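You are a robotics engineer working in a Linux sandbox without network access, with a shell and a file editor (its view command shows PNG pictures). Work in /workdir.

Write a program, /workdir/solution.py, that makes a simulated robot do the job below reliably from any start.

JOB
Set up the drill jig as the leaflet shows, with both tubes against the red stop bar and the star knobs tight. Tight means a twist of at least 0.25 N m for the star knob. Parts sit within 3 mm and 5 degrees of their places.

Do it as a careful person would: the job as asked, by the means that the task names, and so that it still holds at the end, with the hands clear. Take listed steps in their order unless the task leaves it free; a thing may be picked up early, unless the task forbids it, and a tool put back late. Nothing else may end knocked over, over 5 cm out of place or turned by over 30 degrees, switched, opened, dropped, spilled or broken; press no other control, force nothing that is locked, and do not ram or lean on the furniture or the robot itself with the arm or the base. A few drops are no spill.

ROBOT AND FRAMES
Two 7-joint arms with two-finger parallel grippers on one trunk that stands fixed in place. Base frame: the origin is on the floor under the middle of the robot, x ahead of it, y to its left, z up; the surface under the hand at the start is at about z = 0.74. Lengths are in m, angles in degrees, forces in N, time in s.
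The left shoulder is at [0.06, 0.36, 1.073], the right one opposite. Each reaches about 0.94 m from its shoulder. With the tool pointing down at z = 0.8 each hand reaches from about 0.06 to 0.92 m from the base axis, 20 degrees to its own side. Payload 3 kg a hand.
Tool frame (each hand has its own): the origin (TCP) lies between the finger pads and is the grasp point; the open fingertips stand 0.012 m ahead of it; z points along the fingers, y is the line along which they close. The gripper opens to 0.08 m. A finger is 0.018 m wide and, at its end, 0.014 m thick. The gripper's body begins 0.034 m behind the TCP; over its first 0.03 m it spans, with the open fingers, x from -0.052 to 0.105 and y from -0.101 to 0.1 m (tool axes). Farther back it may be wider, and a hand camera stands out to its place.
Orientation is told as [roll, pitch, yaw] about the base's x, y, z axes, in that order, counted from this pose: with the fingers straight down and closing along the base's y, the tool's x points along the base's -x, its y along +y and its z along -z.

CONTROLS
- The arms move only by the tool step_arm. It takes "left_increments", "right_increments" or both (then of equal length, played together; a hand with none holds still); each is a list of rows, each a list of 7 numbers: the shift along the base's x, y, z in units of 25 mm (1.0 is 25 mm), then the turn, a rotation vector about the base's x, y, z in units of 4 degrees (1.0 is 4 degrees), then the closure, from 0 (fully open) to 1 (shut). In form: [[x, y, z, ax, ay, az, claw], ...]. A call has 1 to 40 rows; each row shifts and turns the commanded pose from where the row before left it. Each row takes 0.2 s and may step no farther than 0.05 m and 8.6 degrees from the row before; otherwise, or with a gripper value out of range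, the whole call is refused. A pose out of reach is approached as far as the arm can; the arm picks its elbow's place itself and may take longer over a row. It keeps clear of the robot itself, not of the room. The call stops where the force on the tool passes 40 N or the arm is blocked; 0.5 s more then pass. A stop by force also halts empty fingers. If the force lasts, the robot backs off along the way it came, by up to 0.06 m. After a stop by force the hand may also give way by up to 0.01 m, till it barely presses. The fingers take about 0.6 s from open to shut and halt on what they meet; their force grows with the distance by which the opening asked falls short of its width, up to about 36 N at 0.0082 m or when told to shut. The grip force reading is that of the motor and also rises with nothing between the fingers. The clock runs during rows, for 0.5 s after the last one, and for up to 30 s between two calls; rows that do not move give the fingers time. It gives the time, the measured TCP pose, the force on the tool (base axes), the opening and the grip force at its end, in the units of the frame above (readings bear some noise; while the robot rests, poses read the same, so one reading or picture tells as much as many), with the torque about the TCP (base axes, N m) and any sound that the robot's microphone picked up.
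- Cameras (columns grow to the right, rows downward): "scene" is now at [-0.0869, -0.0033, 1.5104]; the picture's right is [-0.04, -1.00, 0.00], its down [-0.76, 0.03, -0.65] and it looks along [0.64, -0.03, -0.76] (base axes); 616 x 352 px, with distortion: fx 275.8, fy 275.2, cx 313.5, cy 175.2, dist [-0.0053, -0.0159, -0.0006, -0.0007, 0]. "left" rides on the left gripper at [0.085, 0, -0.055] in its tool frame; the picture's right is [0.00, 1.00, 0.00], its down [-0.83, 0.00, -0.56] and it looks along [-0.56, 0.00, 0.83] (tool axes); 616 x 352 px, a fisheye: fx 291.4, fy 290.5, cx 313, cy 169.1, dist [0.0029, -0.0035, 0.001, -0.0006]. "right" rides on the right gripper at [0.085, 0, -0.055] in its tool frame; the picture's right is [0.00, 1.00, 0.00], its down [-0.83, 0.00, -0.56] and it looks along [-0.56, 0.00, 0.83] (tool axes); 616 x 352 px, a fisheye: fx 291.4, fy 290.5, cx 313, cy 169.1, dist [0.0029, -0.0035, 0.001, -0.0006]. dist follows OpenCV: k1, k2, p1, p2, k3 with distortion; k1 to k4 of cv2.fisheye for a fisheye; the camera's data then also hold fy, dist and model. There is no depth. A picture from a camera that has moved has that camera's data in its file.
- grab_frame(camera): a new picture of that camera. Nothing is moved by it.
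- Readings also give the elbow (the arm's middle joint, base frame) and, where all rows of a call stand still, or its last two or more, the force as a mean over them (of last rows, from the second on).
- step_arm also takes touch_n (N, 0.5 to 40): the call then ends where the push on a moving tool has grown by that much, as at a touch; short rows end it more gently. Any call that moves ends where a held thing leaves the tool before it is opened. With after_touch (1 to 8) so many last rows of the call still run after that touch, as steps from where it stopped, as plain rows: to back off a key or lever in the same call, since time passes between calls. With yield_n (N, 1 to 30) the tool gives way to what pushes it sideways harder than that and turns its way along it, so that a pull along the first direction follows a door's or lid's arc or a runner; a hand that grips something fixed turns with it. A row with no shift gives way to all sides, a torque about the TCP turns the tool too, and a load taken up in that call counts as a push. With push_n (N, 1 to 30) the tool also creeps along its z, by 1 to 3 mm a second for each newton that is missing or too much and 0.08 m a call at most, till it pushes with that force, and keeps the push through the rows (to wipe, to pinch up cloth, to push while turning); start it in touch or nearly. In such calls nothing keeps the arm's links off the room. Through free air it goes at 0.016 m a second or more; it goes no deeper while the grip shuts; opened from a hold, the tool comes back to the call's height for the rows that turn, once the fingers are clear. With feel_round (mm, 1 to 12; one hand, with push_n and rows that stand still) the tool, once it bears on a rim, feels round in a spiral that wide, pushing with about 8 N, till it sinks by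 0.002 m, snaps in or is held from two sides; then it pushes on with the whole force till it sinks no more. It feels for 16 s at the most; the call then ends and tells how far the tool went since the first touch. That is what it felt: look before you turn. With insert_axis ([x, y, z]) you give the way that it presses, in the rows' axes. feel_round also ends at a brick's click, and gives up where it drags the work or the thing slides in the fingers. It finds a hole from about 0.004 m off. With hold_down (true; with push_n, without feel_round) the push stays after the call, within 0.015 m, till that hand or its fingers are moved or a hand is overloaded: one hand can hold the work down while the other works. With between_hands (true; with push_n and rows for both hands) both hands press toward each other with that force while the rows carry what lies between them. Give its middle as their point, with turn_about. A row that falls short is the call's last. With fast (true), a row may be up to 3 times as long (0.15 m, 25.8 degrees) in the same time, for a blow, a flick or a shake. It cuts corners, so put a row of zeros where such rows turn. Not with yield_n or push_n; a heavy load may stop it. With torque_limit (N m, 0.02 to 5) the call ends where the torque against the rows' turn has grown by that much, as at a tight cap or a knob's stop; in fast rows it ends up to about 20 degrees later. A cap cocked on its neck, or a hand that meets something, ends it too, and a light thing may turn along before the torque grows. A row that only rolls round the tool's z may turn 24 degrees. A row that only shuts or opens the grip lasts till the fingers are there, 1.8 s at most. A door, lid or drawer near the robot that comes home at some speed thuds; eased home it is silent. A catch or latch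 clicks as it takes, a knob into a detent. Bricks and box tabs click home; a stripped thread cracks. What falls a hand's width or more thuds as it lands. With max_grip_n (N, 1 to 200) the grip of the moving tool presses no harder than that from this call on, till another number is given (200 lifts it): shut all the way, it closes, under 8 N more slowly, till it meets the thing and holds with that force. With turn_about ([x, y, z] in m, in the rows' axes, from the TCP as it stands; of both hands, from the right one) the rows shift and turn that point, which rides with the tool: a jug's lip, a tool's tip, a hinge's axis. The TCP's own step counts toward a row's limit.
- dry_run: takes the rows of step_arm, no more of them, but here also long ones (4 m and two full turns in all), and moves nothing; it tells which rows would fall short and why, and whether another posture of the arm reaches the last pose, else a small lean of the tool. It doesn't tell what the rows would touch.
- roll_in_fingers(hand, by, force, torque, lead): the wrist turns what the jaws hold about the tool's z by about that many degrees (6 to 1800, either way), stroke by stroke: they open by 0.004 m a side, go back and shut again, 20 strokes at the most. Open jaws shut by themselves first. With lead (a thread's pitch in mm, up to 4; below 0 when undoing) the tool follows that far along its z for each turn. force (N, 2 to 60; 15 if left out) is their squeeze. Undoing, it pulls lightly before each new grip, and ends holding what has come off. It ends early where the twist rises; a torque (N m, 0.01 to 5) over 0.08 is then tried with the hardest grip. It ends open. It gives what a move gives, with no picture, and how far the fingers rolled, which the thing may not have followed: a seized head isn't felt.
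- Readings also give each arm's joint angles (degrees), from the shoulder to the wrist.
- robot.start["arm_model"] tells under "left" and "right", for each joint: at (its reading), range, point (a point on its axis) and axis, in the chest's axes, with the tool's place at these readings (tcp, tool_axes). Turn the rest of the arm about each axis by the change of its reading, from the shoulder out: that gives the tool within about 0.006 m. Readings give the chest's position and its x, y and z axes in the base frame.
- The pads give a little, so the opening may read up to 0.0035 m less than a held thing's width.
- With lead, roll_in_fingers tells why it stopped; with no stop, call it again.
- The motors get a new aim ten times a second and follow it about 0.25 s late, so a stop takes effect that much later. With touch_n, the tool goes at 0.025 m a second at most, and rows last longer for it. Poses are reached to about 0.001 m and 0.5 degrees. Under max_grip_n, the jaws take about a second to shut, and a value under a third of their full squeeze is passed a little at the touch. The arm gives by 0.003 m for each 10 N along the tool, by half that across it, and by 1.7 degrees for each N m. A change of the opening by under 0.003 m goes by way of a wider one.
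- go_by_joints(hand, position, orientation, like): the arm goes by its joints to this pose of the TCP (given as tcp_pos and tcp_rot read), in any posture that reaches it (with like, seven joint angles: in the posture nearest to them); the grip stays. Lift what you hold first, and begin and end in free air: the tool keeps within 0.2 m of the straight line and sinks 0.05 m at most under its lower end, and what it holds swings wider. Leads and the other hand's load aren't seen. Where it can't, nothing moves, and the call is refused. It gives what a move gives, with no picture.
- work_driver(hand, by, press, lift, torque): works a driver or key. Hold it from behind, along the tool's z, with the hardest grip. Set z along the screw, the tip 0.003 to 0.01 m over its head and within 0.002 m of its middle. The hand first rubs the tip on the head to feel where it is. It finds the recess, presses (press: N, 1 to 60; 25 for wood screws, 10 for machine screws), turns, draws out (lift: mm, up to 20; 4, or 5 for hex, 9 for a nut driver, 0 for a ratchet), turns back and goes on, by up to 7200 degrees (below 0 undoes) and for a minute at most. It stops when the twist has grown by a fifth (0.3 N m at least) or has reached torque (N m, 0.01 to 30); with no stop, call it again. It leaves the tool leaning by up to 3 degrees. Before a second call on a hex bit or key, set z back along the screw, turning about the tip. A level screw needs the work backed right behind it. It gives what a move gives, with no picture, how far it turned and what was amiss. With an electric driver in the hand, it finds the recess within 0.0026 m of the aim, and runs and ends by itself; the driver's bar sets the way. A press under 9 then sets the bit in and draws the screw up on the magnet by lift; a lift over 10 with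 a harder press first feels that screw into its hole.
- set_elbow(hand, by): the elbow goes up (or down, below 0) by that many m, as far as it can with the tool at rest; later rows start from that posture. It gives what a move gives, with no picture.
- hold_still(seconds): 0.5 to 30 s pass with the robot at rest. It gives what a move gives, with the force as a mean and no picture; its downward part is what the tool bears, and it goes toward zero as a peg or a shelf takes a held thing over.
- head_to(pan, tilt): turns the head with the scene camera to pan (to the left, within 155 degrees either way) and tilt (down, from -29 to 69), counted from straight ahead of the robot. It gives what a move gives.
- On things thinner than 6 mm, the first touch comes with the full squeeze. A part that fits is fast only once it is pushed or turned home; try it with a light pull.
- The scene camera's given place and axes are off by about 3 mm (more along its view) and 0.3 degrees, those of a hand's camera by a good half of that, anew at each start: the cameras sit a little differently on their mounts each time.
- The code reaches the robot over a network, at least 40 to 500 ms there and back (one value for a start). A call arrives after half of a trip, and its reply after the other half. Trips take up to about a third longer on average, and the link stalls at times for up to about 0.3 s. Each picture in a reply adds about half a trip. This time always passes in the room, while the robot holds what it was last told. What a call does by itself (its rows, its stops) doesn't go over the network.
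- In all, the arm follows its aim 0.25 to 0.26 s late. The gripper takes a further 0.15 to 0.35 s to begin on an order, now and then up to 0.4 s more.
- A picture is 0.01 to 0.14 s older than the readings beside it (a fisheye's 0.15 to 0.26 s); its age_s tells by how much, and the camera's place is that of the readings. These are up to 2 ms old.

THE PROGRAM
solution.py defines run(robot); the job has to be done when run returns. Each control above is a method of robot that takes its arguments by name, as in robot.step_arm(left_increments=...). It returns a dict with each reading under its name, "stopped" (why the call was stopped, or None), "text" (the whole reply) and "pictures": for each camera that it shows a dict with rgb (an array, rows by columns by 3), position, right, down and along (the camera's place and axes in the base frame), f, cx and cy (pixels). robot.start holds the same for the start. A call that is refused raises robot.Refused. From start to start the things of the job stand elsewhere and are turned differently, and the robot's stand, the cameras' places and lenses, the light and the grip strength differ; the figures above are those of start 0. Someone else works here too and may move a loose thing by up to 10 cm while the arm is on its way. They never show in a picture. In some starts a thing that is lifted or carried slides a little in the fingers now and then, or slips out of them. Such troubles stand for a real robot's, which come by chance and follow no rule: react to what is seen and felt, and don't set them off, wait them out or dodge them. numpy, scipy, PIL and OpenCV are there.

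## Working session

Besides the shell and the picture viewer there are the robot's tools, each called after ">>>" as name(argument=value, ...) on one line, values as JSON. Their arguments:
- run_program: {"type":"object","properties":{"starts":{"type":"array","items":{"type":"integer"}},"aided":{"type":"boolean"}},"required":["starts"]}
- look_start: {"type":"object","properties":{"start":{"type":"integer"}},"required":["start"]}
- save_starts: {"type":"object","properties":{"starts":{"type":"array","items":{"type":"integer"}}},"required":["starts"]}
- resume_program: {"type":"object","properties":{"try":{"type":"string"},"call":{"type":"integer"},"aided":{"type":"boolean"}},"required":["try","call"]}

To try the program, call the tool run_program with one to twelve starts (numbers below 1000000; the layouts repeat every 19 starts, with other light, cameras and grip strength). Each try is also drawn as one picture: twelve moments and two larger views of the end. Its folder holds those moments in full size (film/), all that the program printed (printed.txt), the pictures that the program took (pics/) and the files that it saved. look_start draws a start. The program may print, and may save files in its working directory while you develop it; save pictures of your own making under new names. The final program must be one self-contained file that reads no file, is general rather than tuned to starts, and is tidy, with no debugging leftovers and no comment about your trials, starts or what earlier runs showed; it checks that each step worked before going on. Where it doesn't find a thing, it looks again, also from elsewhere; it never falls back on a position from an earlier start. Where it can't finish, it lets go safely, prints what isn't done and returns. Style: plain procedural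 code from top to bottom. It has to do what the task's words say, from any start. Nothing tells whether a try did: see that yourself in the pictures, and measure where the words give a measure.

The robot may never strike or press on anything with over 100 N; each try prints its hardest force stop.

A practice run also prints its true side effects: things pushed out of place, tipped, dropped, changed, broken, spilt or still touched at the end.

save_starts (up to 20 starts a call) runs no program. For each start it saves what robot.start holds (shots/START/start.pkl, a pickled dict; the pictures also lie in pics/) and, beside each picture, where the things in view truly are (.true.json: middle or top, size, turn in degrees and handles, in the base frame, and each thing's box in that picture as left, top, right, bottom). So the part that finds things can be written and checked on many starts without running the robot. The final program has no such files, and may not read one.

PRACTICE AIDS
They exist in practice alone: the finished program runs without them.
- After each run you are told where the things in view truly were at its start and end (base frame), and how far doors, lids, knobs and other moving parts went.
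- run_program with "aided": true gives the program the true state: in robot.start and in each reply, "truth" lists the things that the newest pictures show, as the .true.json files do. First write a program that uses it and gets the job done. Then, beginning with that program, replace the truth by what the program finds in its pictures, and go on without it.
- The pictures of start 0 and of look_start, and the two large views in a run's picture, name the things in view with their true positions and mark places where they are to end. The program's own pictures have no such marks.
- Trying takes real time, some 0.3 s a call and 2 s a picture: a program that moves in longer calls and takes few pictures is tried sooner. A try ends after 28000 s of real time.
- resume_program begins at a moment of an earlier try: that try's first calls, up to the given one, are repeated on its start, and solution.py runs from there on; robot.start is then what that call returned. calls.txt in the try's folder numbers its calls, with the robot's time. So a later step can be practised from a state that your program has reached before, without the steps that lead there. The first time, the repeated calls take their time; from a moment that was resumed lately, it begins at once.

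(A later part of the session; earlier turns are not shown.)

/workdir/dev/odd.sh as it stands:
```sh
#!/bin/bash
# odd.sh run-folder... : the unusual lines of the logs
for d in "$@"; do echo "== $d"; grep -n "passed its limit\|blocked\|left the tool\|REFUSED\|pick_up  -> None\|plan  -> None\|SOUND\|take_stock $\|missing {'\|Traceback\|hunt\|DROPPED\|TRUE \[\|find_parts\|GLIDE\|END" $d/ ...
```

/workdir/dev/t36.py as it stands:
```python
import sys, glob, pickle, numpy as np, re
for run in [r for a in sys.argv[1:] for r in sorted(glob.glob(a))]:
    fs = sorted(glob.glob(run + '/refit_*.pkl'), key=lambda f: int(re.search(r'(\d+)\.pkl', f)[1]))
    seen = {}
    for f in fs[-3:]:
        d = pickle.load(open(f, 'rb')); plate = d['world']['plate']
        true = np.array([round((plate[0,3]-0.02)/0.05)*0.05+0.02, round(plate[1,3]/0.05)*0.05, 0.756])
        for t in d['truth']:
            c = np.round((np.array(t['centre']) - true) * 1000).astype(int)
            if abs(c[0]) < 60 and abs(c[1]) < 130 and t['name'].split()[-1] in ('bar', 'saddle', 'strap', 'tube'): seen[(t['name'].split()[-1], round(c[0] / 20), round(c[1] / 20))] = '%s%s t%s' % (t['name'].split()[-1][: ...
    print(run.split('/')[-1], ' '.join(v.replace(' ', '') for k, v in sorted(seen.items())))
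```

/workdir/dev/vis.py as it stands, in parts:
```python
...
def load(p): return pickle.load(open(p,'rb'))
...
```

>>> run_program(starts=[76,77,78,79,80,81], aided=true)

```text
start 76: the program ran to its end; ended at 2239 s after 861 calls; force stops 0; side effects: none; picture: runs/026_start76/film.png
truly, at the start (base frame, m): tube saddle middle [0.458, 0.071, 0.755], turned -22.0 degrees; tube saddle middle [0.72, 0.203, 0.755], turned -38.0 degrees; tube saddle middle [0.515, 0.266, 0.755], turned -85.0 degrees; tube saddle middle [0.63, 0.27, 0.755], turned -63.0 degrees; stop bar middle [0.462, 0.179, 0.762], turned -91.0 degrees; undrilled tube middle [0.64, -0.3, 0.77], turned -90.0 degrees; undrilled tube middle [0.749, -0.341, 0.752], turned 80.0 degrees; clamp strap middle [0.43, 0.283, 0.748], turned 174.0 degrees; drill bush middle [0.436, -0.353, 0.751], turned -125.0 degrees; drill bush middle [0.726, -0.069, 0.749], turned -92.0 degrees; clamp strap middle [0.735, 0.409, 0.748], turned -31.0 degrees; drill bush middle [0.748, -0.095, 0.751], turned 76.0 degrees; drill bush middle [0.42, -0.128, 0.751], turned -4.0 degrees; star knob middle [0.438, -0.248, 0.758], turned 121.0 degrees; star knob middle [0.552, -0.441, 0.758], turned -125.0 degrees; leaflet middle [0.901, -0.008, 0.873], turned -88.0 degrees
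truly, at the end (base frame, m): tube saddle middle [0.654, 0.08, 0.771], turned 90.0 degrees; tube saddle middle [0.654, -0.08, 0.771], turned -90.0 degrees; tube saddle middle [0.586, 0.08, 0.771], turned -90.0 degrees; tube saddle middle [0.586, -0.08, 0.771], turned -90.0 degrees; stop bar middle [0.62, 0.109, 0.779], turned -90.0 degrees; undrilled tube middle [0.586, 0.001, 0.79], turned -90.0 degrees; undrilled tube middle [0.654, 0.001, 0.79], turned 90.0 degrees; clamp strap middle [0.619, 0.042, 0.807], turned 89.0 degrees; drill bush middle [0.653, 0.042, 0.815], turned -172.0 degrees; drill bush middle [0.585, 0.043, 0.815], turned -128.0 degrees; clamp strap middle [0.619, -0.041, 0.806], turned 90.0 degrees; drill bush middle [0.653, -0.041, 0.815], turned 114.0 degrees; drill bush middle [0.586, -0.041, 0.815], turned 9.0 degrees; star knob middle [0.62, -0.042, 0.833], turned -34.0 degrees; star knob middle [0.62, 0.042, 0.833], turned -116.0 degrees
Not sure: a strap is fitted, but may be off its place.

start 77: the program ran to its end; ended at 1426 s after 567 calls; force stops 0; side effects: none; picture: runs/026_start77/film.png
truly, at the start (base frame, m): tube saddle middle [0.487, 0.212, 0.755], turned -178.0 degrees; tube saddle middle [0.53, 0.329, 0.755], turned 45.0 degrees; tube saddle middle [0.549, 0.153, 0.755], turned 167.0 degrees; tube saddle middle [0.564, 0.45, 0.755], turned -31.0 degrees; stop bar middle [0.63, 0.345, 0.762], turned -148.0 degrees; undrilled tube middle [0.69, -0.2, 0.77], turned -90.0 degrees; undrilled tube middle [0.75, -0.2, 0.77], turned -90.0 degrees; clamp strap middle [0.77, 0.298, 0.748], turned 12.0 degrees; drill bush middle [0.483, -0.015, 0.751], turned 10.0 degrees; drill bush middle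 [0.836, -0.099, 0.751], turned -85.0 degrees; clamp strap middle [0.537, 0.608, 0.748], turned -53.0 degrees; drill bush middle [0.806, 0.054, 0.751], turned -63.0 degrees; drill bush middle [0.763, 0.019, 0.751], turned 67.0 degrees; star knob middle [0.546, -0.01, 0.758], turned 99.0 degrees; star knob middle [0.475, -0.168, 0.758], turned 168.0 degrees
truly, at the end (base frame, m): tube saddle middle [0.704, 0.18, 0.771], turned -90.0 degrees; tube saddle middle [0.636, 0.02, 0.771], turned 90.0 degrees; tube saddle middle [0.704, 0.02, 0.771], turned 90.0 degrees; tube saddle middle [0.636, 0.18, 0.771], turned -90.0 degrees; stop bar middle [0.67, 0.21, 0.779], turned -90.0 degrees; undrilled tube middle [0.704, 0.102, 0.79], turned -90.0 degrees; undrilled tube middle [0.636, 0.102, 0.79], turned -90.0 degrees; clamp strap middle [0.671, 0.142, 0.806], turned 90.0 degrees; drill bush middle [0.705, 0.142, 0.815], turned -147.0 degrees; drill bush middle [0.637, 0.142, 0.815], turned -55.0 degrees; clamp strap middle [0.67, 0.058, 0.806], turned 90.0 degrees; drill bush middle [0.636, 0.058, 0.815], turned 102.0 degrees; drill bush middle [0.705, 0.058, 0.815], turned 112.0 degrees; star knob middle [0.67, 0.142, 0.833], turned 104.0 degrees; star knob middle [0.67, 0.058, 0.833], turned -64.0 degrees
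Not sure: a strap is fitted, but may be off its place.

start 78: the program ran to its end; ended at 1627 s after 598 calls; force stops 0; side effects: none; picture: runs/026_start78/film.png
truly, at the start (base frame, m): tube saddle middle [0.62, 0.05, 0.755], turned -30.0 degrees; tube saddle middle [0.557, -0.061, 0.755], turned 8.0 degrees; tube saddle middle [0.719, 0.467, 0.755], turned 154.0 degrees; tube saddle middle [0.639, 0.265, 0.755], turned 169.0 degrees; stop bar middle [0.765, 0.216, 0.762], turned 97.0 degrees; undrilled tube middle [0.79, -0.3, 0.77], turned -90.0 degrees; undrilled tube middle [0.85, -0.3, 0.77], turned -90.0 degrees; clamp strap middle [0.848, 0.301, 0.748], turned -84.0 degrees; drill bush middle [0.607, 0.126, 0.751], turned 66.0 degrees; drill bush middle [0.693, -0.436, 0.751], turned -100.0 degrees; clamp strap middle [0.726, 0.359, 0.748], turned -32.0 degrees; drill bush middle [0.918, -0.178, 0.751], turned -147.0 degrees; drill bush middle [0.737, -0.424, 0.751], turned 148.0 degrees; star knob middle [0.639, -0.066, 0.758], turned -154.0 degrees; star knob middle [0.581, -0.33, 0.758], turned 0.0 degrees
truly, at the end (base frame, m): tube saddle middle [0.804, 0.08, 0.771], turned -90.0 degrees; tube saddle middle [0.804, -0.08, 0.771], turned -90.0 degrees; tube saddle middle [0.736, -0.08, 0.771], turned -90.0 degrees; tube saddle middle [0.736, 0.08, 0.771], turned -90.0 degrees; stop bar middle [0.77, 0.11, 0.779], turned 90.0 degrees; undrilled tube middle [0.736, 0.002, 0.79], turned -90.0 degrees; undrilled tube middle [0.804, 0.001, 0.79], turned -90.0 degrees; clamp strap middle [0.77, -0.041, 0.806], turned -91.0 degrees; drill bush middle [0.735, 0.042, 0.815], turned 51.0 degrees; drill bush middle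 [0.804, 0.044, 0.815], turned 105.0 degrees; clamp strap middle [0.769, 0.043, 0.806], turned -89.0 degrees; drill bush middle [0.736, -0.041, 0.815], turned -153.0 degrees; drill bush middle [0.804, -0.042, 0.815], turned -173.0 degrees; star knob middle [0.77, 0.042, 0.833], turned -33.0 degrees; star knob middle [0.77, -0.042, 0.833], turned 110.0 degrees
Not sure: a strap is fitted, but may be off its place.

start 79: the program ran to its end; ended at 2556 s after 1071 calls; force stops 0; side effects: none; picture: runs/026_start79/film.png
truly, at the start (base frame, m): tube saddle middle [0.34, 0.2, 0.755], turned -180.0 degrees; tube saddle middle [0.449, 0.465, 0.755], turned 62.0 degrees; tube saddle middle [0.276, 0.353, 0.755], turned 37.0 degrees; tube saddle middle [0.438, 0.259, 0.755], turned 46.0 degrees; stop bar middle [0.617, 0.186, 0.762], turned -161.0 degrees; undrilled tube middle [0.49, -0.25, 0.77], turned -90.0 degrees; undrilled tube middle [0.55, -0.25, 0.77], turned -90.0 degrees; clamp strap middle [0.357, 0.377, 0.748], turned 168.0 degrees; drill bush middle [0.616, 0.038, 0.751], turned -170.0 degrees; drill bush middle [0.316, -0.021, 0.751], turned -114.0 degrees; clamp strap middle [0.57, 0.391, 0.748], turned 177.0 degrees; drill bush middle [0.365, 0.069, 0.751], turned 112.0 degrees; drill bush middle [0.294, 0.048, 0.751], turned -5.0 degrees; star knob middle [0.304, -0.253, 0.758], turned 9.0 degrees; star knob middle [0.284, -0.36, 0.758], turned -10.0 degrees; leaflet middle [0.778, 0.102, 0.873], turned -96.0 degrees
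truly, at the end (base frame, m): tube saddle middle [0.436, 0.13, 0.771], turned -90.0 degrees; tube saddle middle [0.504, 0.13, 0.771], turned -90.0 degrees; tube saddle middle [0.436, -0.03, 0.771], turned -90.0 degrees; tube saddle middle [0.504, -0.03, 0.771], turned 90.0 degrees; stop bar middle [0.47, 0.159, 0.779], turned 90.0 degrees; undrilled tube middle [0.436, 0.051, 0.79], turned -90.0 degrees; undrilled tube middle [0.504, 0.051, 0.79], turned -90.0 degrees; clamp strap middle [0.47, 0.009, 0.806], turned -90.0 degrees; drill bush middle [0.504, 0.093, 0.815], turned -22.0 degrees; drill bush middle [0.436, 0.092, 0.815], turned 142.0 degrees; clamp strap middle [0.47, 0.093, 0.806], turned -90.0 degrees; drill bush middle [0.504, 0.009, 0.815], turned -53.0 degrees; drill bush middle [0.437, 0.009, 0.815], turned 159.0 degrees; star knob middle [0.47, 0.092, 0.833], turned 97.0 degrees; star knob middle [0.47, 0.008, 0.833], turned -176.0 degrees
Not sure: a strap is fitted, but may be off its place.

start 80: the program ran to its end; ended at 1639 s after 646 calls; force stops 0; side effects: none; picture: runs/026_start80/film.png
truly, at the start (base frame, m): tube saddle middle [0.715, 0.019, 0.755], turned 170.0 degrees; tube saddle middle [0.436, -0.057, 0.755], turned -95.0 degrees; tube saddle middle [0.526, 0.204, 0.755], turned -49.0 degrees; tube saddle middle [0.45, 0.437, 0.755], turned 171.0 degrees; stop bar middle [0.459, 0.106, 0.762], turned 129.0 degrees; undrilled tube middle [0.64, -0.3, 0.77], turned -90.0 degrees; undrilled tube middle [0.781, -0.341, 0.752], turned -75.0 degrees; clamp strap middle [0.715, 0.484, 0.748], turned -50.0 degrees; drill bush middle [0.585, -0.418, 0.751], turned -122.0 degrees; drill bush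 middle [0.418, -0.166, 0.751], turned -128.0 degrees; clamp strap middle [0.459, 0.329, 0.748], turned -43.0 degrees; drill bush middle [0.632, -0.171, 0.749], turned 179.0 degrees; drill bush middle [0.607, -0.217, 0.749], turned -90.0 degrees; star knob middle [0.499, -0.25, 0.763], turned -90.0 degrees; star knob middle [0.5, -0.352, 0.763], turned -91.0 degrees; leaflet middle [0.865, 0.003, 0.873], turned -92.0 degrees
truly, at the end (base frame, m): tube saddle middle [0.586, -0.08, 0.771], turned 90.0 degrees; tube saddle middle [0.654, -0.079, 0.771], turned 90.0 degrees; tube saddle middle [0.586, 0.08, 0.771], turned -90.0 degrees; tube saddle middle [0.654, 0.081, 0.771], turned -90.0 degrees; stop bar middle [0.62, 0.109, 0.779], turned -90.0 degrees; undrilled tube middle [0.586, 0.001, 0.79], turned -90.0 degrees; undrilled tube middle [0.654, 0.001, 0.79], turned 90.0 degrees; clamp strap middle [0.619, 0.043, 0.806], turned -90.0 degrees; drill bush middle [0.653, 0.043, 0.815], turned -67.0 degrees; drill bush middle [0.586, 0.043, 0.815], turned 157.0 degrees; clamp strap middle [0.619, -0.041, 0.806], turned 90.0 degrees; drill bush middle [0.653, -0.042, 0.815], turned -22.0 degrees; drill bush middle [0.585, -0.041, 0.815], turned -67.0 degrees; star knob middle [0.62, 0.042, 0.833], turned -71.0 degrees; star knob middle [0.62, -0.042, 0.833], turned -129.0 degrees
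Not sure: a strap is fitted, but may be off its place.

start 81: the program ran to its end; ended at 1754 s after 627 calls; force stops 0; side effects: none; picture: runs/026_start81/film.png
truly, at the start (base frame, m): tube saddle middle [0.539, 0.316, 0.755], turned -82.0 degrees; tube saddle middle [0.637, 0.396, 0.755], turned -68.0 degrees; tube saddle middle [0.54, 0.43, 0.755], turned -167.0 degrees; tube saddle middle [0.419, 0.213, 0.755], turned 51.0 degrees; stop bar middle [0.739, 0.281, 0.762], turned 152.0 degrees; undrilled tube middle [0.64, -0.2, 0.77], turned -90.0 degrees; undrilled tube middle [0.826, -0.328, 0.753], turned 30.0 degrees; clamp strap middle [0.606, 0.575, 0.748], turned -102.0 degrees; drill bush middle [0.433, -0.115, 0.751], turned -127.0 degrees; drill bush middle [0.431, -0.072, 0.751], turned 180.0 degrees; clamp strap middle [0.423, 0.451, 0.748], turned 158.0 degrees; drill bush middle [0.459, 0.118, 0.751], turned 144.0 degrees; drill bush middle [0.779, -0.124, 0.751], turned -66.0 degrees; star knob middle [0.508, -0.114, 0.763], turned 133.0 degrees; star knob middle [0.486, -0.294, 0.758], turned 61.0 degrees
truly, at the end (base frame, m): tube saddle middle [0.654, 0.02, 0.771], turned -90.0 degrees; tube saddle middle [0.586, 0.18, 0.771], turned 90.0 degrees; tube saddle middle [0.654, 0.18, 0.771], turned -90.0 degrees; tube saddle middle [0.586, 0.02, 0.771], turned 90.0 degrees; stop bar middle [0.62, 0.209, 0.779], turned -90.0 degrees; undrilled tube middle [0.654, 0.101, 0.79], turned -90.0 degrees; undrilled tube middle [0.586, 0.101, 0.79], turned 90.0 degrees; clamp strap middle [0.62, 0.058, 0.806], turned -91.0 degrees; drill bush middle [0.586, 0.143, 0.815], turned 68.0 degrees; drill bush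 middle [0.654, 0.142, 0.815], turned -89.0 degrees; clamp strap middle [0.619, 0.142, 0.806], turned -91.0 degrees; drill bush middle [0.653, 0.057, 0.815], turned 127.0 degrees; drill bush middle [0.586, 0.058, 0.815], turned -67.0 degrees; star knob middle [0.62, 0.142, 0.833], turned -51.0 degrees; star knob middle [0.62, 0.058, 0.833], turned 117.0 degrees
Not sure: a strap is fitted, but may be off its place.
```

```bash
cd /workdir; for s in 77 78; do grep -n -B3 "square_up" runs/026_start$s/log.txt | grep "square_up\|refit st" | cut -c1-170; echo; done; cd dev; python3 t36.py '../runs/026_*'
```

```text
157-  [299 552s] refit stop bar 1 moved [0.  1.3 0. ] [-0.   0.   0.2] score 1.02 P[670.0, 209.8, 756.2][0, 0, 90]
158: [299 552s] square_up  -> True 
187-  [344 637s] refit strap 1 moved [0.8 0.5 0. ] [0.  0.  0.1] score 1.04 P[670.7, 142.5, 798.9][0, 0, 90]
188: [344 637s] square_up  -> True 
206-  [373 688s] refit strap 1 moved [0.2 0.4 0. ] [ 0.   0.  -0.3] score 1.01 P[670.2, 142.4, 798.9][0, 0, 90]
207: [373 688s] square_up  -> True 
225-  [402 742s] refit strap 1 moved [ 1.  -0.4  0. ] [-0.  -0.  -0.1] score 1.05 P[671.0, 57.5, 798.8][0, 0, 90]
226: [402 742s] square_up  -> True 
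241-  [430 796s] refit strap 1 moved [0.7 0.3 0. ] [0.  0.  0.6] score 0.98 P[670.6, 58.2, 798.8][0, 0, 91]
242: [430 796s] square_up  -> True 
279-  [488 909s] refit stop bar 1 moved [0.3 1.2 0. ] [-0.  0. -0.] score 1.02 P[670.2, 209.6, 756.2][0, 0, 90]
280: [488 909s] square_up  -> True 
281-  [492 914s] refit strap 1 moved [ 0.1  0.  -0. ] [-0.   0.   0.3] score 1.00 P[670.0, 142.0, 798.9][0, 0, 90]
282: [492 914s] square_up  -> True 
304: [530 1165s] square_up  -> False 

151-  [290 621s] refit stop bar 1 moved [1.  2.5 0. ] [-0.  -0.   1.2] score 0.89 P[770.8, 111.3, 756.2][0, 0, 91]
153-  [305 651s] refit stop bar 1 moved [0.3 0.  0. ] [ 0.   0.  -0.3] score 1.01 P[770.1, 108.8, 756.2][0, 0, 90]
154: [305 651s] square_up  -> True 
183-  [355 751s] refit strap 1 moved [ 0.6 -0.7  0. ] [0.  0.  0.1] score 1.04 P[770.4, 41.6, 798.9][0, 0, 90]
184: [355 751s] square_up  -> True 
208-  [393 831s] refit strap 1 moved [ 1.1 -0.2  0. ] [-0.   0.   0.7] score 1.00 P[771.0, 42.1, 798.9][0, 0, 91]
209: [393 831s] square_up  -> True 
224-  [422 890s] refit strap 1 moved [ 0.7 -0.4 -0. ] [ 0.   0.  -0.1] score 1.04 P[770.6, -42.1, 798.9][0, 0, 90]
225: [422 890s] square_up  -> True 
245-  [459 965s] refit strap 1 moved [ 0.7 -0.   0. ] [-0.  0.  0.] score 0.99 P[770.6, -41.8, 798.9][0, 0, 90]
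246: [459 965s] square_up  -> True 
285-  [519 1092s] refit stop bar 1 moved [0.8 0.8 0. ] [-0.  -0.   0.1] score 1.01 P[770.5, 109.6, 756.2][0, 0, 90]
286: [519 1092s] square_up  -> True 
287-  [523 1098s] refit strap 1 moved [ 0.   0.4 -0. ] [0.  0.  0.8] score 0.99 P[769.8, 42.7, 798.9][0, 0, 91]
288: [523 1098s] square_up  -> True 
309: [561 1368s] square_up  -> False 

026_start76 bar[0,109,23]t1 bar[0,110,23]t2 sad[-34,-80,15]t sad[-34,80,15]t sad[34,-80,15]t sad[34,80,15]t str[-1,-41,51]t0 str[-1,42,51]t0 tub[-34,1,34]t tub[34,1,34]t
026_start77 bar[0,109,23]t1 bar[0,110,23]t3 sad[-34,-80,15]t sad[-34,80,15]t sad[34,-80,15]t sad[34,80,15]t str[0,-42,50]t0 str[1,42,50]t0 tub[-34,2,34]t tub[34,2,34]t
026_start78 bar[0,109,23]t1 bar[0,110,23]t2 sad[-34,-80,15]t sad[-34,80,15]t sad[34,-80,15]t sad[34,80,15]t str[0,-42,50]t0 str[-1,43,50]t0 tub[-34,2,34]t tub[34,1,34]t
026_start79 bar[0,109,23]t2 sad[-34,-80,15]t sad[-34,80,15]t sad[34,-80,15]t sad[34,80,15]t str[0,-41,50]t0 str[0,43,50]t0 tub[-34,1,34]t tub[34,1,34]t
026_start80 bar[0,109,23]t1 sad[-34,-80,15]t sad[-34,80,15]t sad[34,-79,15]t sad[34,81,15]t str[-1,-41,50]t0 str[-1,43,50]t0 tub[-34,1,34]t tub[34,1,34]t
026_start81 bar[0,109,23]t1 sad[-34,-80,15]t sad[-34,80,15]t sad[34,-80,15]t sad[34,80,15]t str[0,-42,50]t0 str[-1,42,50]t0 tub[-34,1,34]t tub[34,1,34]t
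```

```bash
cd /workdir && W=150 N=30 dev/odd.sh runs/026_start76 runs/026_start79; grep -h "push_to_bar" runs/026_*/log.txt | awk '{print $NF}' | sort | uniq -c
```

```text
== runs/026_start76
8:[49 109s] take_stock 
66:    [157 345s] step_arm {} LP[-2.6, 255.8, 46.6][0, 0, -32] F[-0.7, 0.5, -0.2] op0.1 g19 STOP stopped in row 17 (left hand): the held thing left th
71:  [172 372s] hunt saddle TRUE [2, 265, -1] tilt 0 | 0.89/0.4/0
72:  [184 424s] hunt close saddle TRUE [2, 265, -1] tilt 0 | 0.92/0.4/0
320:    [617 1356s] step_arm {} RP[20.2, -194.6, 63.9][0, 0, -163] F[-0.5, 1.9, -0.1] op0.0 g19 STOP stopped in row 22 (right hand): the held thing le
325:  [632 1383s] hunt star knob TRUE [20, -318, 6] tilt 0 | 0.71/0.8/0  0.11/284.8/67
326:  [644 1430s] hunt close star knob TRUE [20, -318, 6] tilt 0 | 0.68/0.5/0
368:    [716 1582s] step_arm {} RP[-127.3, -148.0, 64.3][0, 0, -29] F[0.4, 0.1, 0.0] op0.2 g20 STOP stopped in row 11 (right hand): the held thing lef
373:  [731 1608s] hunt star knob TRUE [-158, -203, 2] tilt 0 | 0.90/1.0/0
374:  [743 1651s] hunt close star knob TRUE [-158, -203, 2] tilt 0 | 0.82/0.6/0
446:[861 2239s] END
== runs/026_start79
8:[49 105s] take_stock 
61:  [144 301s] pick_up  -> None 
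64:  [156 324s] hunt saddle TRUE [-183, 123, -1] tilt 0 | 0.93/0.4/0  0.17/120.8/89
65:  [168 358s] hunt close saddle TRUE [-183, 123, -1] tilt 0 | 0.97/0.6/0
335:    [666 1504s] GLIDE MISS right [ 1.   1.  32.6] [ 0.1  0.1 -0.2] P[283.1, -361.1, 907.6][0, 0, -144] [ 127.8   12.3 -134.6  156.8 -163.6  -32.8 
336:    [667 1504s] REFUSED go_by_joints refused: it found no way there; nothing moved
349:    [678 1510s] GLIDE MISS right [ 0.   0.  32.8] [0. 0. 0.] P[283.1, -361.1, 907.4][0, 0, -144] [ 127.8   12.3 -134.5  156.8 -163.6  -32.8  -56.8
350:    [679 1510s] REFUSED go_by_joints refused: it found no way there; nothing moved
363:   [690 1534s] GLIDE MISS right [-0.3  0.2 31.8] [0. 0. 0.] P[281.6, -360.3, 908.4][0, 0, -145] [ 129.6   12.6 -136.2  157.2 -163.6  -32.8  -56.3]
376:    [710 1568s] GLIDE MISS right [-0.2  0.  34.1] [0. 0. 0.] P[284.2, -359.9, 906.1][0, 0, -144] [ 125.    12.  -131.2  156.5 -163.7  -32.9  -56.3
377:    [711 1568s] REFUSED go_by_joints refused: it found no way there; nothing moved
390:    [722 1573s] GLIDE MISS right [ 0.   0.2 33.5] [0. 0. 0.] P[284.2, -360.1, 906.7][0, 0, -144] [ 124.9   12.2 -131.1  156.4 -163.6  -33.   -56.4
391:    [723 1573s] REFUSED go_by_joints refused: it found no way there; nothing moved
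404:   [734 1597s] GLIDE MISS right [ 1.3  1.6 32.6] [0.2 0.1 0.1] P[286.0, -358.6, 907.6][0, 0, -145] [ 128.    11.9 -134.   156.4 -163.8  -32.7  -55
406:   [741 1616s] GLIDE MISS right [7.9 0.1 1.8] [-0.   7.7  0.8] P[278.8, -360.2, 824.0][4, 6, -145] [ -64.6   -4.8   40.2  174.2 -111.    -6.6 -127
407:   [742 1617s] GLIDE MISS right [  0.    0.  116.2] [0. 0. 0.] P[278.8, -360.2, 824.0][4, 6, -145] [ -64.6   -4.8   40.2  174.2 -111.    -6.6 -127
408:   [743 1617s] REFUSED go_by_joints refused: it found no way there; nothing moved
409:  [743 1617s] pick_up  -> None 
412:  [745 1620s] GLIDE MISS right [  0.    0.  116.2] [0. 0. 0.] P[278.8, -360.2, 824.0][4, 6, -145] [ -64.6   -4.8   40.2  174.2 -111.    -6.6 -127.
413:  [756 1640s] hunt star knob TRUE [-182, -411, 2] tilt 0 | 1.02/0.8/0
414:  [768 1669s] hunt close star knob TRUE [-182, -411, 2] tilt 0 | 0.92/0.9/0
420:   [776 1696s] GLIDE MISS right [9.4 0.3 1.7] [ 0.3  7.7 -0.5] P[277.5, -360.3, 824.1][6, 5, -129] [ 63.6  -4.5 -39.2 173.8 113.5  -6.8  40. ] t: 
421:   [777 1698s] GLIDE MISS right [  0.    0.  116.1] [0. 0. 0.] P[277.5, -360.3, 824.1][6, 5, -129] [ 63.6  -4.5 -39.2 173.8 113.5  -6.8  40. ] t: 
422:   [778 1698s] REFUSED go_by_joints refused: it found no way there; nothing moved
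423:  [778 1698s] pick_up  -> None 
426:  [780 1700s] GLIDE MISS right [  0.    0.  116.1] [0. 0. 0.] P[277.5, -360.3, 824.1][6, 5, -129] [ 63.6  -4.5 -39.2 173.8 113.5  -6.8  40. ] t: 1
427:  [791 1721s] hunt star knob TRUE [-182, -411, 2] tilt 0 | 1.02/0.8/0
428:  [803 1751s] hunt close star knob TRUE [-182, -411, 2] tilt 0 | 0.91/0.9/0
434:   [811 1785s] GLIDE MISS right [9.5 0.2 2. ] [ 0.   7.6 -0.3] P[277.6, -360.4, 823.8][6, 5, -129] [ 67.2  -4.9 -43.1 174.  112.2  -7.   40.6] t: 
435:   [812 1786s] GLIDE MISS right [  0.    0.  116.4] [0. 0. 0.] P[277.6, -360.4, 823.8][6, 5, -129] [ 67.2  -4.9 -43.1 174.  112.2  -7.   40.6] t: 
     28 True
```

```bash
cd /workdir && sed -n '322,470p' runs/026_start79/log.txt | grep -v "dry_run" | cut -c1-215 | sed 's/ t: .*//' | head -90
```

```text
 [642 1460s] move_part 
   [647 1476s] refit star knob 1 moved [0.3 0.  0. ] [-0.   0.   1.4] score 0.89 P[283.7, -360.3, 740.3][0, 0, 50]
   [653 1494s] step_arm {'touch_n': 5} RP[-185.1, -410.9, 21.2][0, 0, -145] F[-0.3, -0.3, 0.3] op54.7 g0  
  [656 1498s] pick_up  -> P[-0.4, 0.0, 35.4][-180, 0, -90] 
   [657 1498s] TRUE in hand star knob [ 0.3 -0.1 -0.2] tilt 0 yaw -10.0 op35.0
    [666 1504s] GLIDE MISS right [ 1.   1.  32.6] [ 0.1  0.1 -0.2] P[283.1, -361.1, 907.6][0, 0, -144] [ 127.8   12.3 -134.6  156.8 -163.6  -32.8  -56.8]
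    [667 1504s] REFUSED go_by_joints refused: it found no way there; nothing moved
   [667 1504s] carry  -> False 
   [668 1504s] TRUE in hand star knob [ 0.3 -0.1  0.7] tilt 0 yaw -10.0 op35.0
  [668 1504s] put_in_place  -> False 
   [669 1504s] TRUE in hand star knob [ 0.3 -0.1  0.7] tilt 0 yaw -10.0 op35.0
    [678 1510s] GLIDE MISS right [ 0.   0.  32.8] [0. 0. 0.] P[283.1, -361.1, 907.4][0, 0, -144] [ 127.8   12.3 -134.5  156.8 -163.6  -32.8  -56.8]
    [679 1510s] REFUSED go_by_joints refused: it found no way there; nothing moved
   [679 1510s] carry  -> False 
   [680 1510s] TRUE in hand star knob [ 0.3 -0.1  0.5] tilt 0 yaw -10.0 op35.0
   [681 1510s] TRUE in hand star knob [ 0.3 -0.1  0.5] tilt 0 yaw -10.0 op35.0
   [683 1519s] carry  -> True 
   [684 1519s] TRUE in hand star knob [-0.1  0.4  0.4] tilt 0 yaw -10.0 op35.0
   [685 1522s] step_arm {'touch_n': 4} RP[-185.3, -409.3, 19.4][0, 0, -145] F[-0.2, -0.3, 3.4] op35.0 g26 STOP stopped in row 9 (right hand): touch 
  [685 1522s] set_down  -> {right c3.8 w35/55 P[283.7, -360.3, 775.8][0, 0, -145]} 
  [689 1527s] refit star knob 1 moved [0.3 1.  0. ] [ 0.   0.  43.7] score 0.83 P[284.0, -359.3, 740.3][0, 0, 169]
 [689 1527s] move_part  -> True cpu4
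 [689 1527s] square_up  -> False 
 [689 1527s] plan  -> (4.82, star knob:looseP[284.0, -359.3, 740.3][0, 0, 169], {right c3.8 w35/55 P[284.0, -359.3, 775.8][0, 0, -146]}, {right c1.0 w35/42 P[469.9, 8.3, 850.5][0, 0, 150]}, True) cpu4
 [689 1527s] move_part 
   [690 1534s] GLIDE MISS right [-0.3  0.2 31.8] [0. 0. 0.] P[281.6, -360.3, 908.4][0, 0, -145] [ 129.6   12.6 -136.2  157.2 -163.6  -32.8  -56.3]
   [693 1542s] refit star knob 1 moved [-0.2 -0.1  0. ] [-0.   0.   1.7] score 0.90 P[283.8, -359.5, 740.3][0, 0, 171]
   [699 1560s] step_arm {'touch_n': 5} RP[-185.2, -410.5, 20.0][0, 0, -144] F[0.1, 0.4, 0.2] op54.9 g0  
  [700 1562s] pick_up  -> P[0.0, 0.0, 35.9][-180, 0, -90] 
   [701 1562s] TRUE in hand star knob [ 0.   0.1 -0.4] tilt 0 yaw -10.0 op35.0
    [710 1568s] GLIDE MISS right [-0.2  0.  34.1] [0. 0. 0.] P[284.2, -359.9, 906.1][0, 0, -144] [ 125.    12.  -131.2  156.5 -163.7  -32.9  -56.3]
    [711 1568s] REFUSED go_by_joints refused: it found no way there; nothing moved
   [711 1568s] carry  -> False 
   [712 1568s] TRUE in hand star knob [-0.1 -0.   0.7] tilt 0 yaw -10.0 op35.0
  [712 1568s] put_in_place  -> False 
   [713 1568s] TRUE in hand star knob [-0.1 -0.   0.7] tilt 0 yaw -10.0 op35.0
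    [722 1573s] GLIDE MISS right [ 0.   0.2 33.5] [0. 0. 0.] P[284.2, -360.1, 906.7][0, 0, -144] [ 124.9   12.2 -131.1  156.4 -163.6  -33.   -56.4]
    [723 1573s] REFUSED go_by_joints refused: it found no way there; nothing moved
   [723 1573s] carry  -> False 
   [724 1573s] TRUE in hand star knob [-0.  -0.2  0.3] tilt 0 yaw -10.0 op35.0
   [725 1573s] TRUE in hand star knob [-0.  -0.2  0.3] tilt 0 yaw -10.0 op35.0
   [727 1583s] carry  -> True 
   [728 1583s] TRUE in hand star knob [-0.2  0.2 -0.2] tilt 1 yaw -10.0 op35.0
   [729 1586s] step_arm {'touch_n': 4} RP[-182.5, -410.6, 19.7][0, 0, -144] F[-0.3, -0.5, -0.7] op35.0 g26 STOP stopped in row 8 (right hand): touch 
  [729 1586s] set_down  -> {right c3.8 w35/55 P[283.8, -359.5, 775.8][0, 0, -144]} 
  [733 1591s] refit star knob 1 moved [ 3.4 -0.7  0. ] [ 0.   0.  43.3] score 0.83 P[287.2, -360.2, 740.3][0, 0, 169]
 [733 1591s] move_part  -> True cpu4
 [733 1591s] square_up  -> False 
 [733 1591s] plan  -> (5.76, star knob:looseP[287.2, -360.2, 740.3][0, 0, 169], {right c3.8 w35/55 P[287.2, -360.2, 775.8][0, 0, -146]}, {right c2.0 w35/42 P[469.9, 8.3, 850.5][0, 0, -150]}, True) cpu4
 [733 1591s] move_part 
   [734 1597s] GLIDE MISS right [ 1.3  1.6 32.6] [0.2 0.1 0.1] P[286.0, -358.6, 907.6][0, 0, -145] [ 128.    11.9 -134.   156.4 -163.8  -32.7  -55.8]
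   [737 1605s] refit star knob 1 moved [-0.5  0.1  0. ] [-0.   0.   1.3] score 0.89 P[286.7, -360.1, 740.3][0, 0, 170]
   [741 1616s] GLIDE MISS right [7.9 0.1 1.8] [-0.   7.7  0.8] P[278.8, -360.2, 824.0][4, 6, -145] [ -64.6   -4.8   40.2  174.2 -111.    -6.6 -127.2]
   [742 1617s] GLIDE MISS right [  0.    0.  116.2] [0. 0. 0.] P[278.8, -360.2, 824.0][4, 6, -145] [ -64.6   -4.8   40.2  174.2 -111.    -6.6 -127.2]
   [743 1617s] REFUSED go_by_joints refused: it found no way there; nothing moved
  [743 1617s] pick_up  -> None 
 [743 1617s] move_part  -> False 
 [743 1617s] find_again (star knob:looseP[286.7, -360.1, 740.3][0, 0, 170], P[469.9, 8.3, 815.0][0, 0, 0])
  [745 1620s] GLIDE MISS right [  0.    0.  116.2] [0. 0. 0.] P[278.8, -360.2, 824.0][4, 6, -145] [ -64.6   -4.8   40.2  174.2 -111.    -6.6 -127.2]
  [756 1640s] hunt star knob TRUE [-182, -411, 2] tilt 0 | 1.02/0.8/0
  [768 1669s] hunt close star knob TRUE [-182, -411, 2] tilt 0 | 0.92/0.9/0
 [768 1669s] find_again  -> True cpu16
 [768 1669s] square_up  -> False 
 [768 1669s] plan  -> (9.75, star knob:looseP[287.4, -359.8, 740.3][0, 0, 51], {right c7.7 w35/55 P[287.4, -359.8, 775.8][0, 0, -129]}, {right c2.0 w35/42 P[469.9, 8.3, 850.5][0, 0, -150]}, True) cpu5
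 [768 1669s] move_part 
   [772 1686s] refit star knob 1 moved [-0.5 -0.2  0. ] [-0. -0. -1.] score 0.87 P[286.9, -360.0, 740.3][0, 0, 50]
   [776 1696s] GLIDE MISS right [9.4 0.3 1.7] [ 0.3  7.7 -0.5] P[277.5, -360.3, 824.1][6, 5, -129] [ 63.6  -4.5 -39.2 173.8 113.5  -6.8  40. ]
   [777 1698s] GLIDE MISS right [  0.    0.  116.1] [0. 0. 0.] P[277.5, -360.3, 824.1][6, 5, -129] [ 63.6  -4.5 -39.2 173.8 113.5  -6.8  40. ]
   [778 1698s] REFUSED go_by_joints refused: it found no way there; nothing moved
  [778 1698s] pick_up  -> None 
 [778 1698s] move_part  -> False 
 [778 1698s] find_again (star knob:looseP[286.9, -360.0, 740.3][0, 0, 50], P[469.9, 8.3, 815.0][0, 0, 0])
  [780 1700s] GLIDE MISS right [  0.    0.  116.1] [0. 0. 0.] P[277.5, -360.3, 824.1][6, 5, -129] [ 63.6  -4.5 -39.2 173.8 113.5  -6.8  40. ]
  [791 1721s] hunt star knob TRUE [-182, -411, 2] tilt 0 | 1.02/0.8/0
  [803 1751s] hunt close star knob TRUE [-182, -411, 2] tilt 0 | 0.91/0.9/0
 [803 1751s] find_again  -> True cpu16
 [803 1751s] square_up  -> False 
 [803 1751s] plan  -> (13.8, star knob:looseP[287.4, -359.8, 740.3][0, 0, 51], {right c11.7 w35/55 P[287.4, -359.8, 775.8][0, 0, -129]}, {right c2.0 w35/42 P[469.9, 8.3, 850.5][0, 0, -150]}, True) cpu12
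 [803 1751s] move_part 
   [807 1775s] refit star knob 1 moved [-0.4 -0.4  0. ] [-0.   0.  -0.5] score 0.87 P[287.1, -360.2, 740.3][0, 0, 50]
   [811 1785s] GLIDE MISS right [9.5 0.2 2. ] [ 0.   7.6 -0.3] P[277.6, -360.4, 823.8][6, 5, -129] [ 67.2  -4.9 -43.1 174.  112.2  -7.   40.6]
   [812 1786s] GLIDE MISS right [  0.    0.  116.4] [0. 0. 0.] P[277.6, -360.4, 823.8][6, 5, -129] [ 67.2  -4.9 -43.1 174.  112.2  -7.   40.6]
   [813 1786s] REFUSED go_by_joints refused: it found no way there; nothing moved
  [813 1786s] pick_up  -> None 
 [813 1786s] move_part  -> False 
 [813 1786s] find_again (star knob:looseP[287.1, -360.2, 740.3][0, 0, 50], P[469.9, 8.3, 815.0][0, 0, 0])
  [815 1789s] GLIDE MISS right [  0.    0.  116.4] [0. 0. 0.] P[277.5, -360.4, 823.8][6, 5, -129] [ 67.2  -4.9 -43.1 174.  112.2  -7.   40.6]
  [826 1810s] hunt star knob TRUE [-182, -411, 2] tilt 0 | 1.03/0.8/0  0.17/116.5/67
  [838 1841s] hunt close star knob TRUE [-182, -411, 2] tilt 0 | 0.92/0.9/0
 [838 1841s] find_again  -> True cpu18
```

```bash
cd /workdir && python3 - <<'E'
import pickle
d = pickle.load(open('shots/0/start.pkl','rb'))
import numpy as np
np.set_printoptions(precision=3, suppress=True)
for h in ('left','right'):
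    a = d['arm_model'][h]
    print(h); print(np.array(a['at'])); print(np.array(a['range']).T); print(np.array(a['point'])); print(np.array(a['axis'])); print(a['tcp'])
E
sed -n '655,680p' runs/026_start79/calls.txt | cut -c1-200
```

```text
left
[ 17.36  -9.51   5.99 121.97   1.07  67.49  22.86]
[[-164.  -99. -164.    6. -164.  -33. -209.]
 [ 164.   99.  164.  174.  164.  179.  119.]]
[[0.06  0.36  0.   ]
 [0.06  0.36  0.   ]
 [0.01  0.376 0.312]
 [0.085 0.343 0.325]
 [0.44  0.192 0.254]
 [0.44  0.192 0.254]
 [0.521 0.158 0.147]]
[[ 0.     0.    -1.   ]
 [ 0.298  0.954  0.   ]
 [ 0.158 -0.049 -0.986]
 [ 0.395  0.918  0.017]
 [-0.851  0.359  0.383]
 [ 0.389  0.921  0.   ]
 [ 0.     0.     1.   ]]
[0.5213, 0.1575, 0.0474]
right
[  5.87 -18.52   4.91 141.     1.85  57.46   9.53]
[[-164.  -99. -164.    6. -164.  -33. -209.]
 [ 164.   99.  164.  174.  164.  179.  119.]]
[[ 0.06  -0.36   0.   ]
 [ 0.06  -0.36   0.   ]
 [-0.04  -0.37   0.3  ]
 [ 0.037 -0.355  0.326]
 [ 0.4   -0.292  0.189]
 [ 0.4   -0.292  0.189]
 [ 0.486 -0.277  0.082]]
[[ 0.     0.     1.   ]
 [-0.102  0.995  0.   ]
 [-0.316 -0.033  0.948]
 [-0.183  0.983 -0.027]
 [ 0.831  0.14  -0.538]
 [-0.166  0.986  0.   ]
 [ 0.     0.    -1.   ]]
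[0.4863, -0.2771, -0.0183]
655 1495.9 s step_arm
656 1498.1 s step_arm
657 1498.4 s grab_frame
658 1499.7 s dry_run
659 1500.1 s dry_run
660 1500.4 s dry_run
661 1500.7 s dry_run
662 1500.9 s dry_run
663 1501.2 s dry_run
664 1501.5 s dry_run
665 1501.8 s dry_run
666 1504.2 s step_arm
667 1504.8 s grab_frame
668 1505.5 s grab_frame
669 1506.8 s dry_run
670 1507.2 s dry_run
671 1507.5 s dry_run
672 1507.7 s dry_run
673 1508.0 s dry_run
674 1508.3 s dry_run
675 1508.6 s dry_run
676 1508.9 s dry_run
677 1509.9 s step_arm
678 1510.5 s grab_frame
679 1511.0 s grab_frame
680 1512.1 s dry_run
```

```bash
cd /workdir && sed -n '440,560p' runs/026_start79/log.txt | grep -v "dry_run\|TRUE in hand\|step_arm\|square_up" | cut -c1-215 | sed 's/ t: .*//' | head -60; for r in runs/02*_start{3,22,41,60}; do [ -f $r/log.txt ] && grep -H "plan  ->.*star knob" $r/log.txt | cut -c1-260; done; grep -l "GLIDE MISS" runs/02[1-6]*/log.txt | xargs grep -c "GLIDE MISS"
```

```text
  [815 1789s] GLIDE MISS right [  0.    0.  116.4] [0. 0. 0.] P[277.5, -360.4, 823.8][6, 5, -129] [ 67.2  -4.9 -43.1 174.  112.2  -7.   40.6]
  [826 1810s] hunt star knob TRUE [-182, -411, 2] tilt 0 | 1.03/0.8/0  0.17/116.5/67
  [838 1841s] hunt close star knob TRUE [-182, -411, 2] tilt 0 | 0.92/0.9/0
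 [838 1841s] find_again  -> True cpu18
 [838 1841s] plan  -> (17.7, star knob:looseP[287.5, -359.8, 740.3][0, 0, -9], {right c15.7 w35/55 P[287.5, -359.8, 775.8][0, 0, -129]}, {right c2.0 w35/42 P[469.9, 8.3, 850.5][0, 0, -150]}, True) cpu12
 [838 1841s] move_part 
   [842 1865s] refit star knob 1 moved [-0.5 -0.1  0. ] [-0.   0.  -1.3] score 0.88 P[287.0, -359.9, 740.3][0, 0, -10]
   [846 1876s] GLIDE MISS right [10.2 -0.1 -0.1] [-0.1  7.9 -0.7] P[276.8, -359.8, 825.9][6, 5, -129] [ 64.9  -5.2 -41.4 173.3 116.6  -7.3  35.5]
   [847 1877s] GLIDE MISS right [  0.    0.  114.3] [0. 0. 0.] P[276.8, -359.8, 825.9][6, 5, -129] [ 64.9  -5.2 -41.4 173.3 116.6  -7.3  35.5]
   [848 1877s] REFUSED go_by_joints refused: it found no way there; nothing moved
  [848 1877s] pick_up  -> None 
 [848 1877s] move_part  -> False 
 [848 1877s] find_again (star knob:looseP[287.0, -359.9, 740.3][0, 0, -10], P[469.9, 8.3, 815.0][0, 0, 0])
  [850 1880s] GLIDE MISS right [  0.    0.  114.3] [0. 0. 0.] P[276.8, -359.8, 825.9][6, 5, -129] [ 64.9  -5.2 -41.4 173.3 116.6  -7.3  35.5]
  [861 1900s] hunt star knob TRUE [-182, -411, 2] tilt 0 | 1.02/0.8/0
  [873 1928s] hunt close star knob TRUE [-182, -411, 2] tilt 0 | 0.91/1.0/0
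 [873 1928s] find_again  -> True cpu14
 [873 1928s] plan  -> (18.8, star knob:looseP[287.6, -359.8, 740.3][0, 0, 51], {left c18.8 w35/55 P[287.6, -359.8, 775.8][0, 0, 111]}, {left c0.0 w35/42 P[469.9, 8.3, 850.5][0, 0, 150]}, True) cpu13
 [873 1928s] move_part 
   [876 1947s] REFUSED go_by_joints refused: it found no way there; nothing moved
   [877 1947s] REFUSED go_by_joints refused: it found no way there; nothing moved
   [878 1947s] REFUSED go_by_joints refused: it found no way there; nothing moved
  [878 1947s] pick_up  -> None 
 [878 1947s] move_part  -> False 
 [878 1947s] find_again (star knob:looseP[287.6, -359.8, 740.3][0, 0, 51], P[469.9, 8.3, 815.0][0, 0, 0])
  [889 1966s] hunt star knob TRUE [-182, -411, 2] tilt 0 | 1.03/0.8/0  0.12/130.6/67
  [901 1996s] hunt close star knob TRUE [-182, -411, 2] tilt 0 | 0.92/1.0/0
 [901 1996s] find_again  -> True cpu16
 [901 1996s] take_stock 
 [944 2063s] take_stock  -> None cpu7
 [944 2063s]     star knob:looseP[286.8, -360.5, 740.2][0, 0, 51]
 [944 2063s] missing {}
 [944 2063s] plan  -> (19.9, star knob:looseP[286.8, -360.5, 740.2][0, 0, 51], {left c19.9 w35/55 P[286.8, -360.5, 775.7][0, 0, 141]}, {left c0.0 w35/42 P[469.9, 8.3, 850.5][0, 0, 150]}, True) cpu14
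 [944 2063s] move_part 
   [945 2063s] REFUSED go_by_joints refused: it found no way there; nothing moved
   [946 2063s] REFUSED go_by_joints refused: it found no way there; nothing moved
   [947 2063s] REFUSED go_by_joints refused: it found no way there; nothing moved
  [947 2063s] pick_up  -> None 
 [947 2063s] move_part  -> False 
 [947 2063s] find_again (star knob:looseP[286.8, -360.5, 740.2][0, 0, 51], P[469.9, 8.3, 815.0][0, 0, 0])
  [960 2105s] hunt star knob TRUE [-182, -411, 2] tilt 0 | 1.03/0.8/0
  [972 2136s] hunt close star knob TRUE [-182, -411, 2] tilt 0 | 0.91/4.9/7L
 [972 2136s] find_again  -> True cpu18
 [972 2136s] plan  -> (23, star knob:looseP[285.2, -363.5, 744.3][-2, 7, 50], {right c6.0 w35/55 P[290.1, -358.5, 777.9][-8, 50, 14]}, {right c10.9 w35/42 P[517.8, 278.0, 774.4][0, 45, -135]}, False) cpu17
 [972 2136s] move_part 
   [976 2162s] refit star knob 1 moved [ 1.   0.8 -0. ] [-0.  -0.   0.3] score 0.95 P[286.2, -362.7, 744.3][-2, 7, 50]
  [985 2182s] pick_up  -> P[-22.1, 0.0, 25.9][-135, 0, -90] 
   [989 2196s] carry  -> False 
   [993 2205s] carry  -> True 
  [995 2208s] set_down  -> {right c4.8 w35/42 P[655.4, -211.3, 762.5][0, -23, 60]} 
  [999 2212s] refit star knob 1 moved [ 1.8  6.6 -0. ] [ 0.   0.  10.2] score 0.65 P[672.4, -178.3, 746.7][68, 0, -20]
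 [999 2212s] move_part  -> True cpu4
 [999 2212s] plan  -> (23.7, star knob:looseP[672.4, -178.3, 746.7][68, 0, -20], {right c6.2 w35/55 P[660.2, -212.2, 762.6][0, 53, -110]}, {right c11.5 w35/42 P[520.0, 279.1, 779.6][0, -15, 90]}, False) cpu8
 [999 2212s] move_part 
   [1003 2230s] refit star knob 1 moved [ 2.8 -0.4 -0. ] [ 0.   0.  -6.1] score 0.61 P[675.2, -178.6, 746.7][68, 0, -26]
  [1017 2260s] pick_up  -> P[8.6, -0.0, 37.6][165, 0, -90] 
   [1026 2277s] carry  -> True 
  [1028 2280s] set_down  -> {right c11.5 w35/42 P[520.0, 279.1, 779.6][0, -15, 90]} 
  [1032 2284s] refit star knob 1 moved [ 2.6 -2.3  0. ] [ 0. -0. 48.] score 0.75 P[522.7, 278.0, 740.2][0, 0, 48]
 [1032 2284s] move_part  -> True 
runs/022_start45/log.txt:2
runs/023_start39/log.txt:1
runs/026_start79/log.txt:18
```

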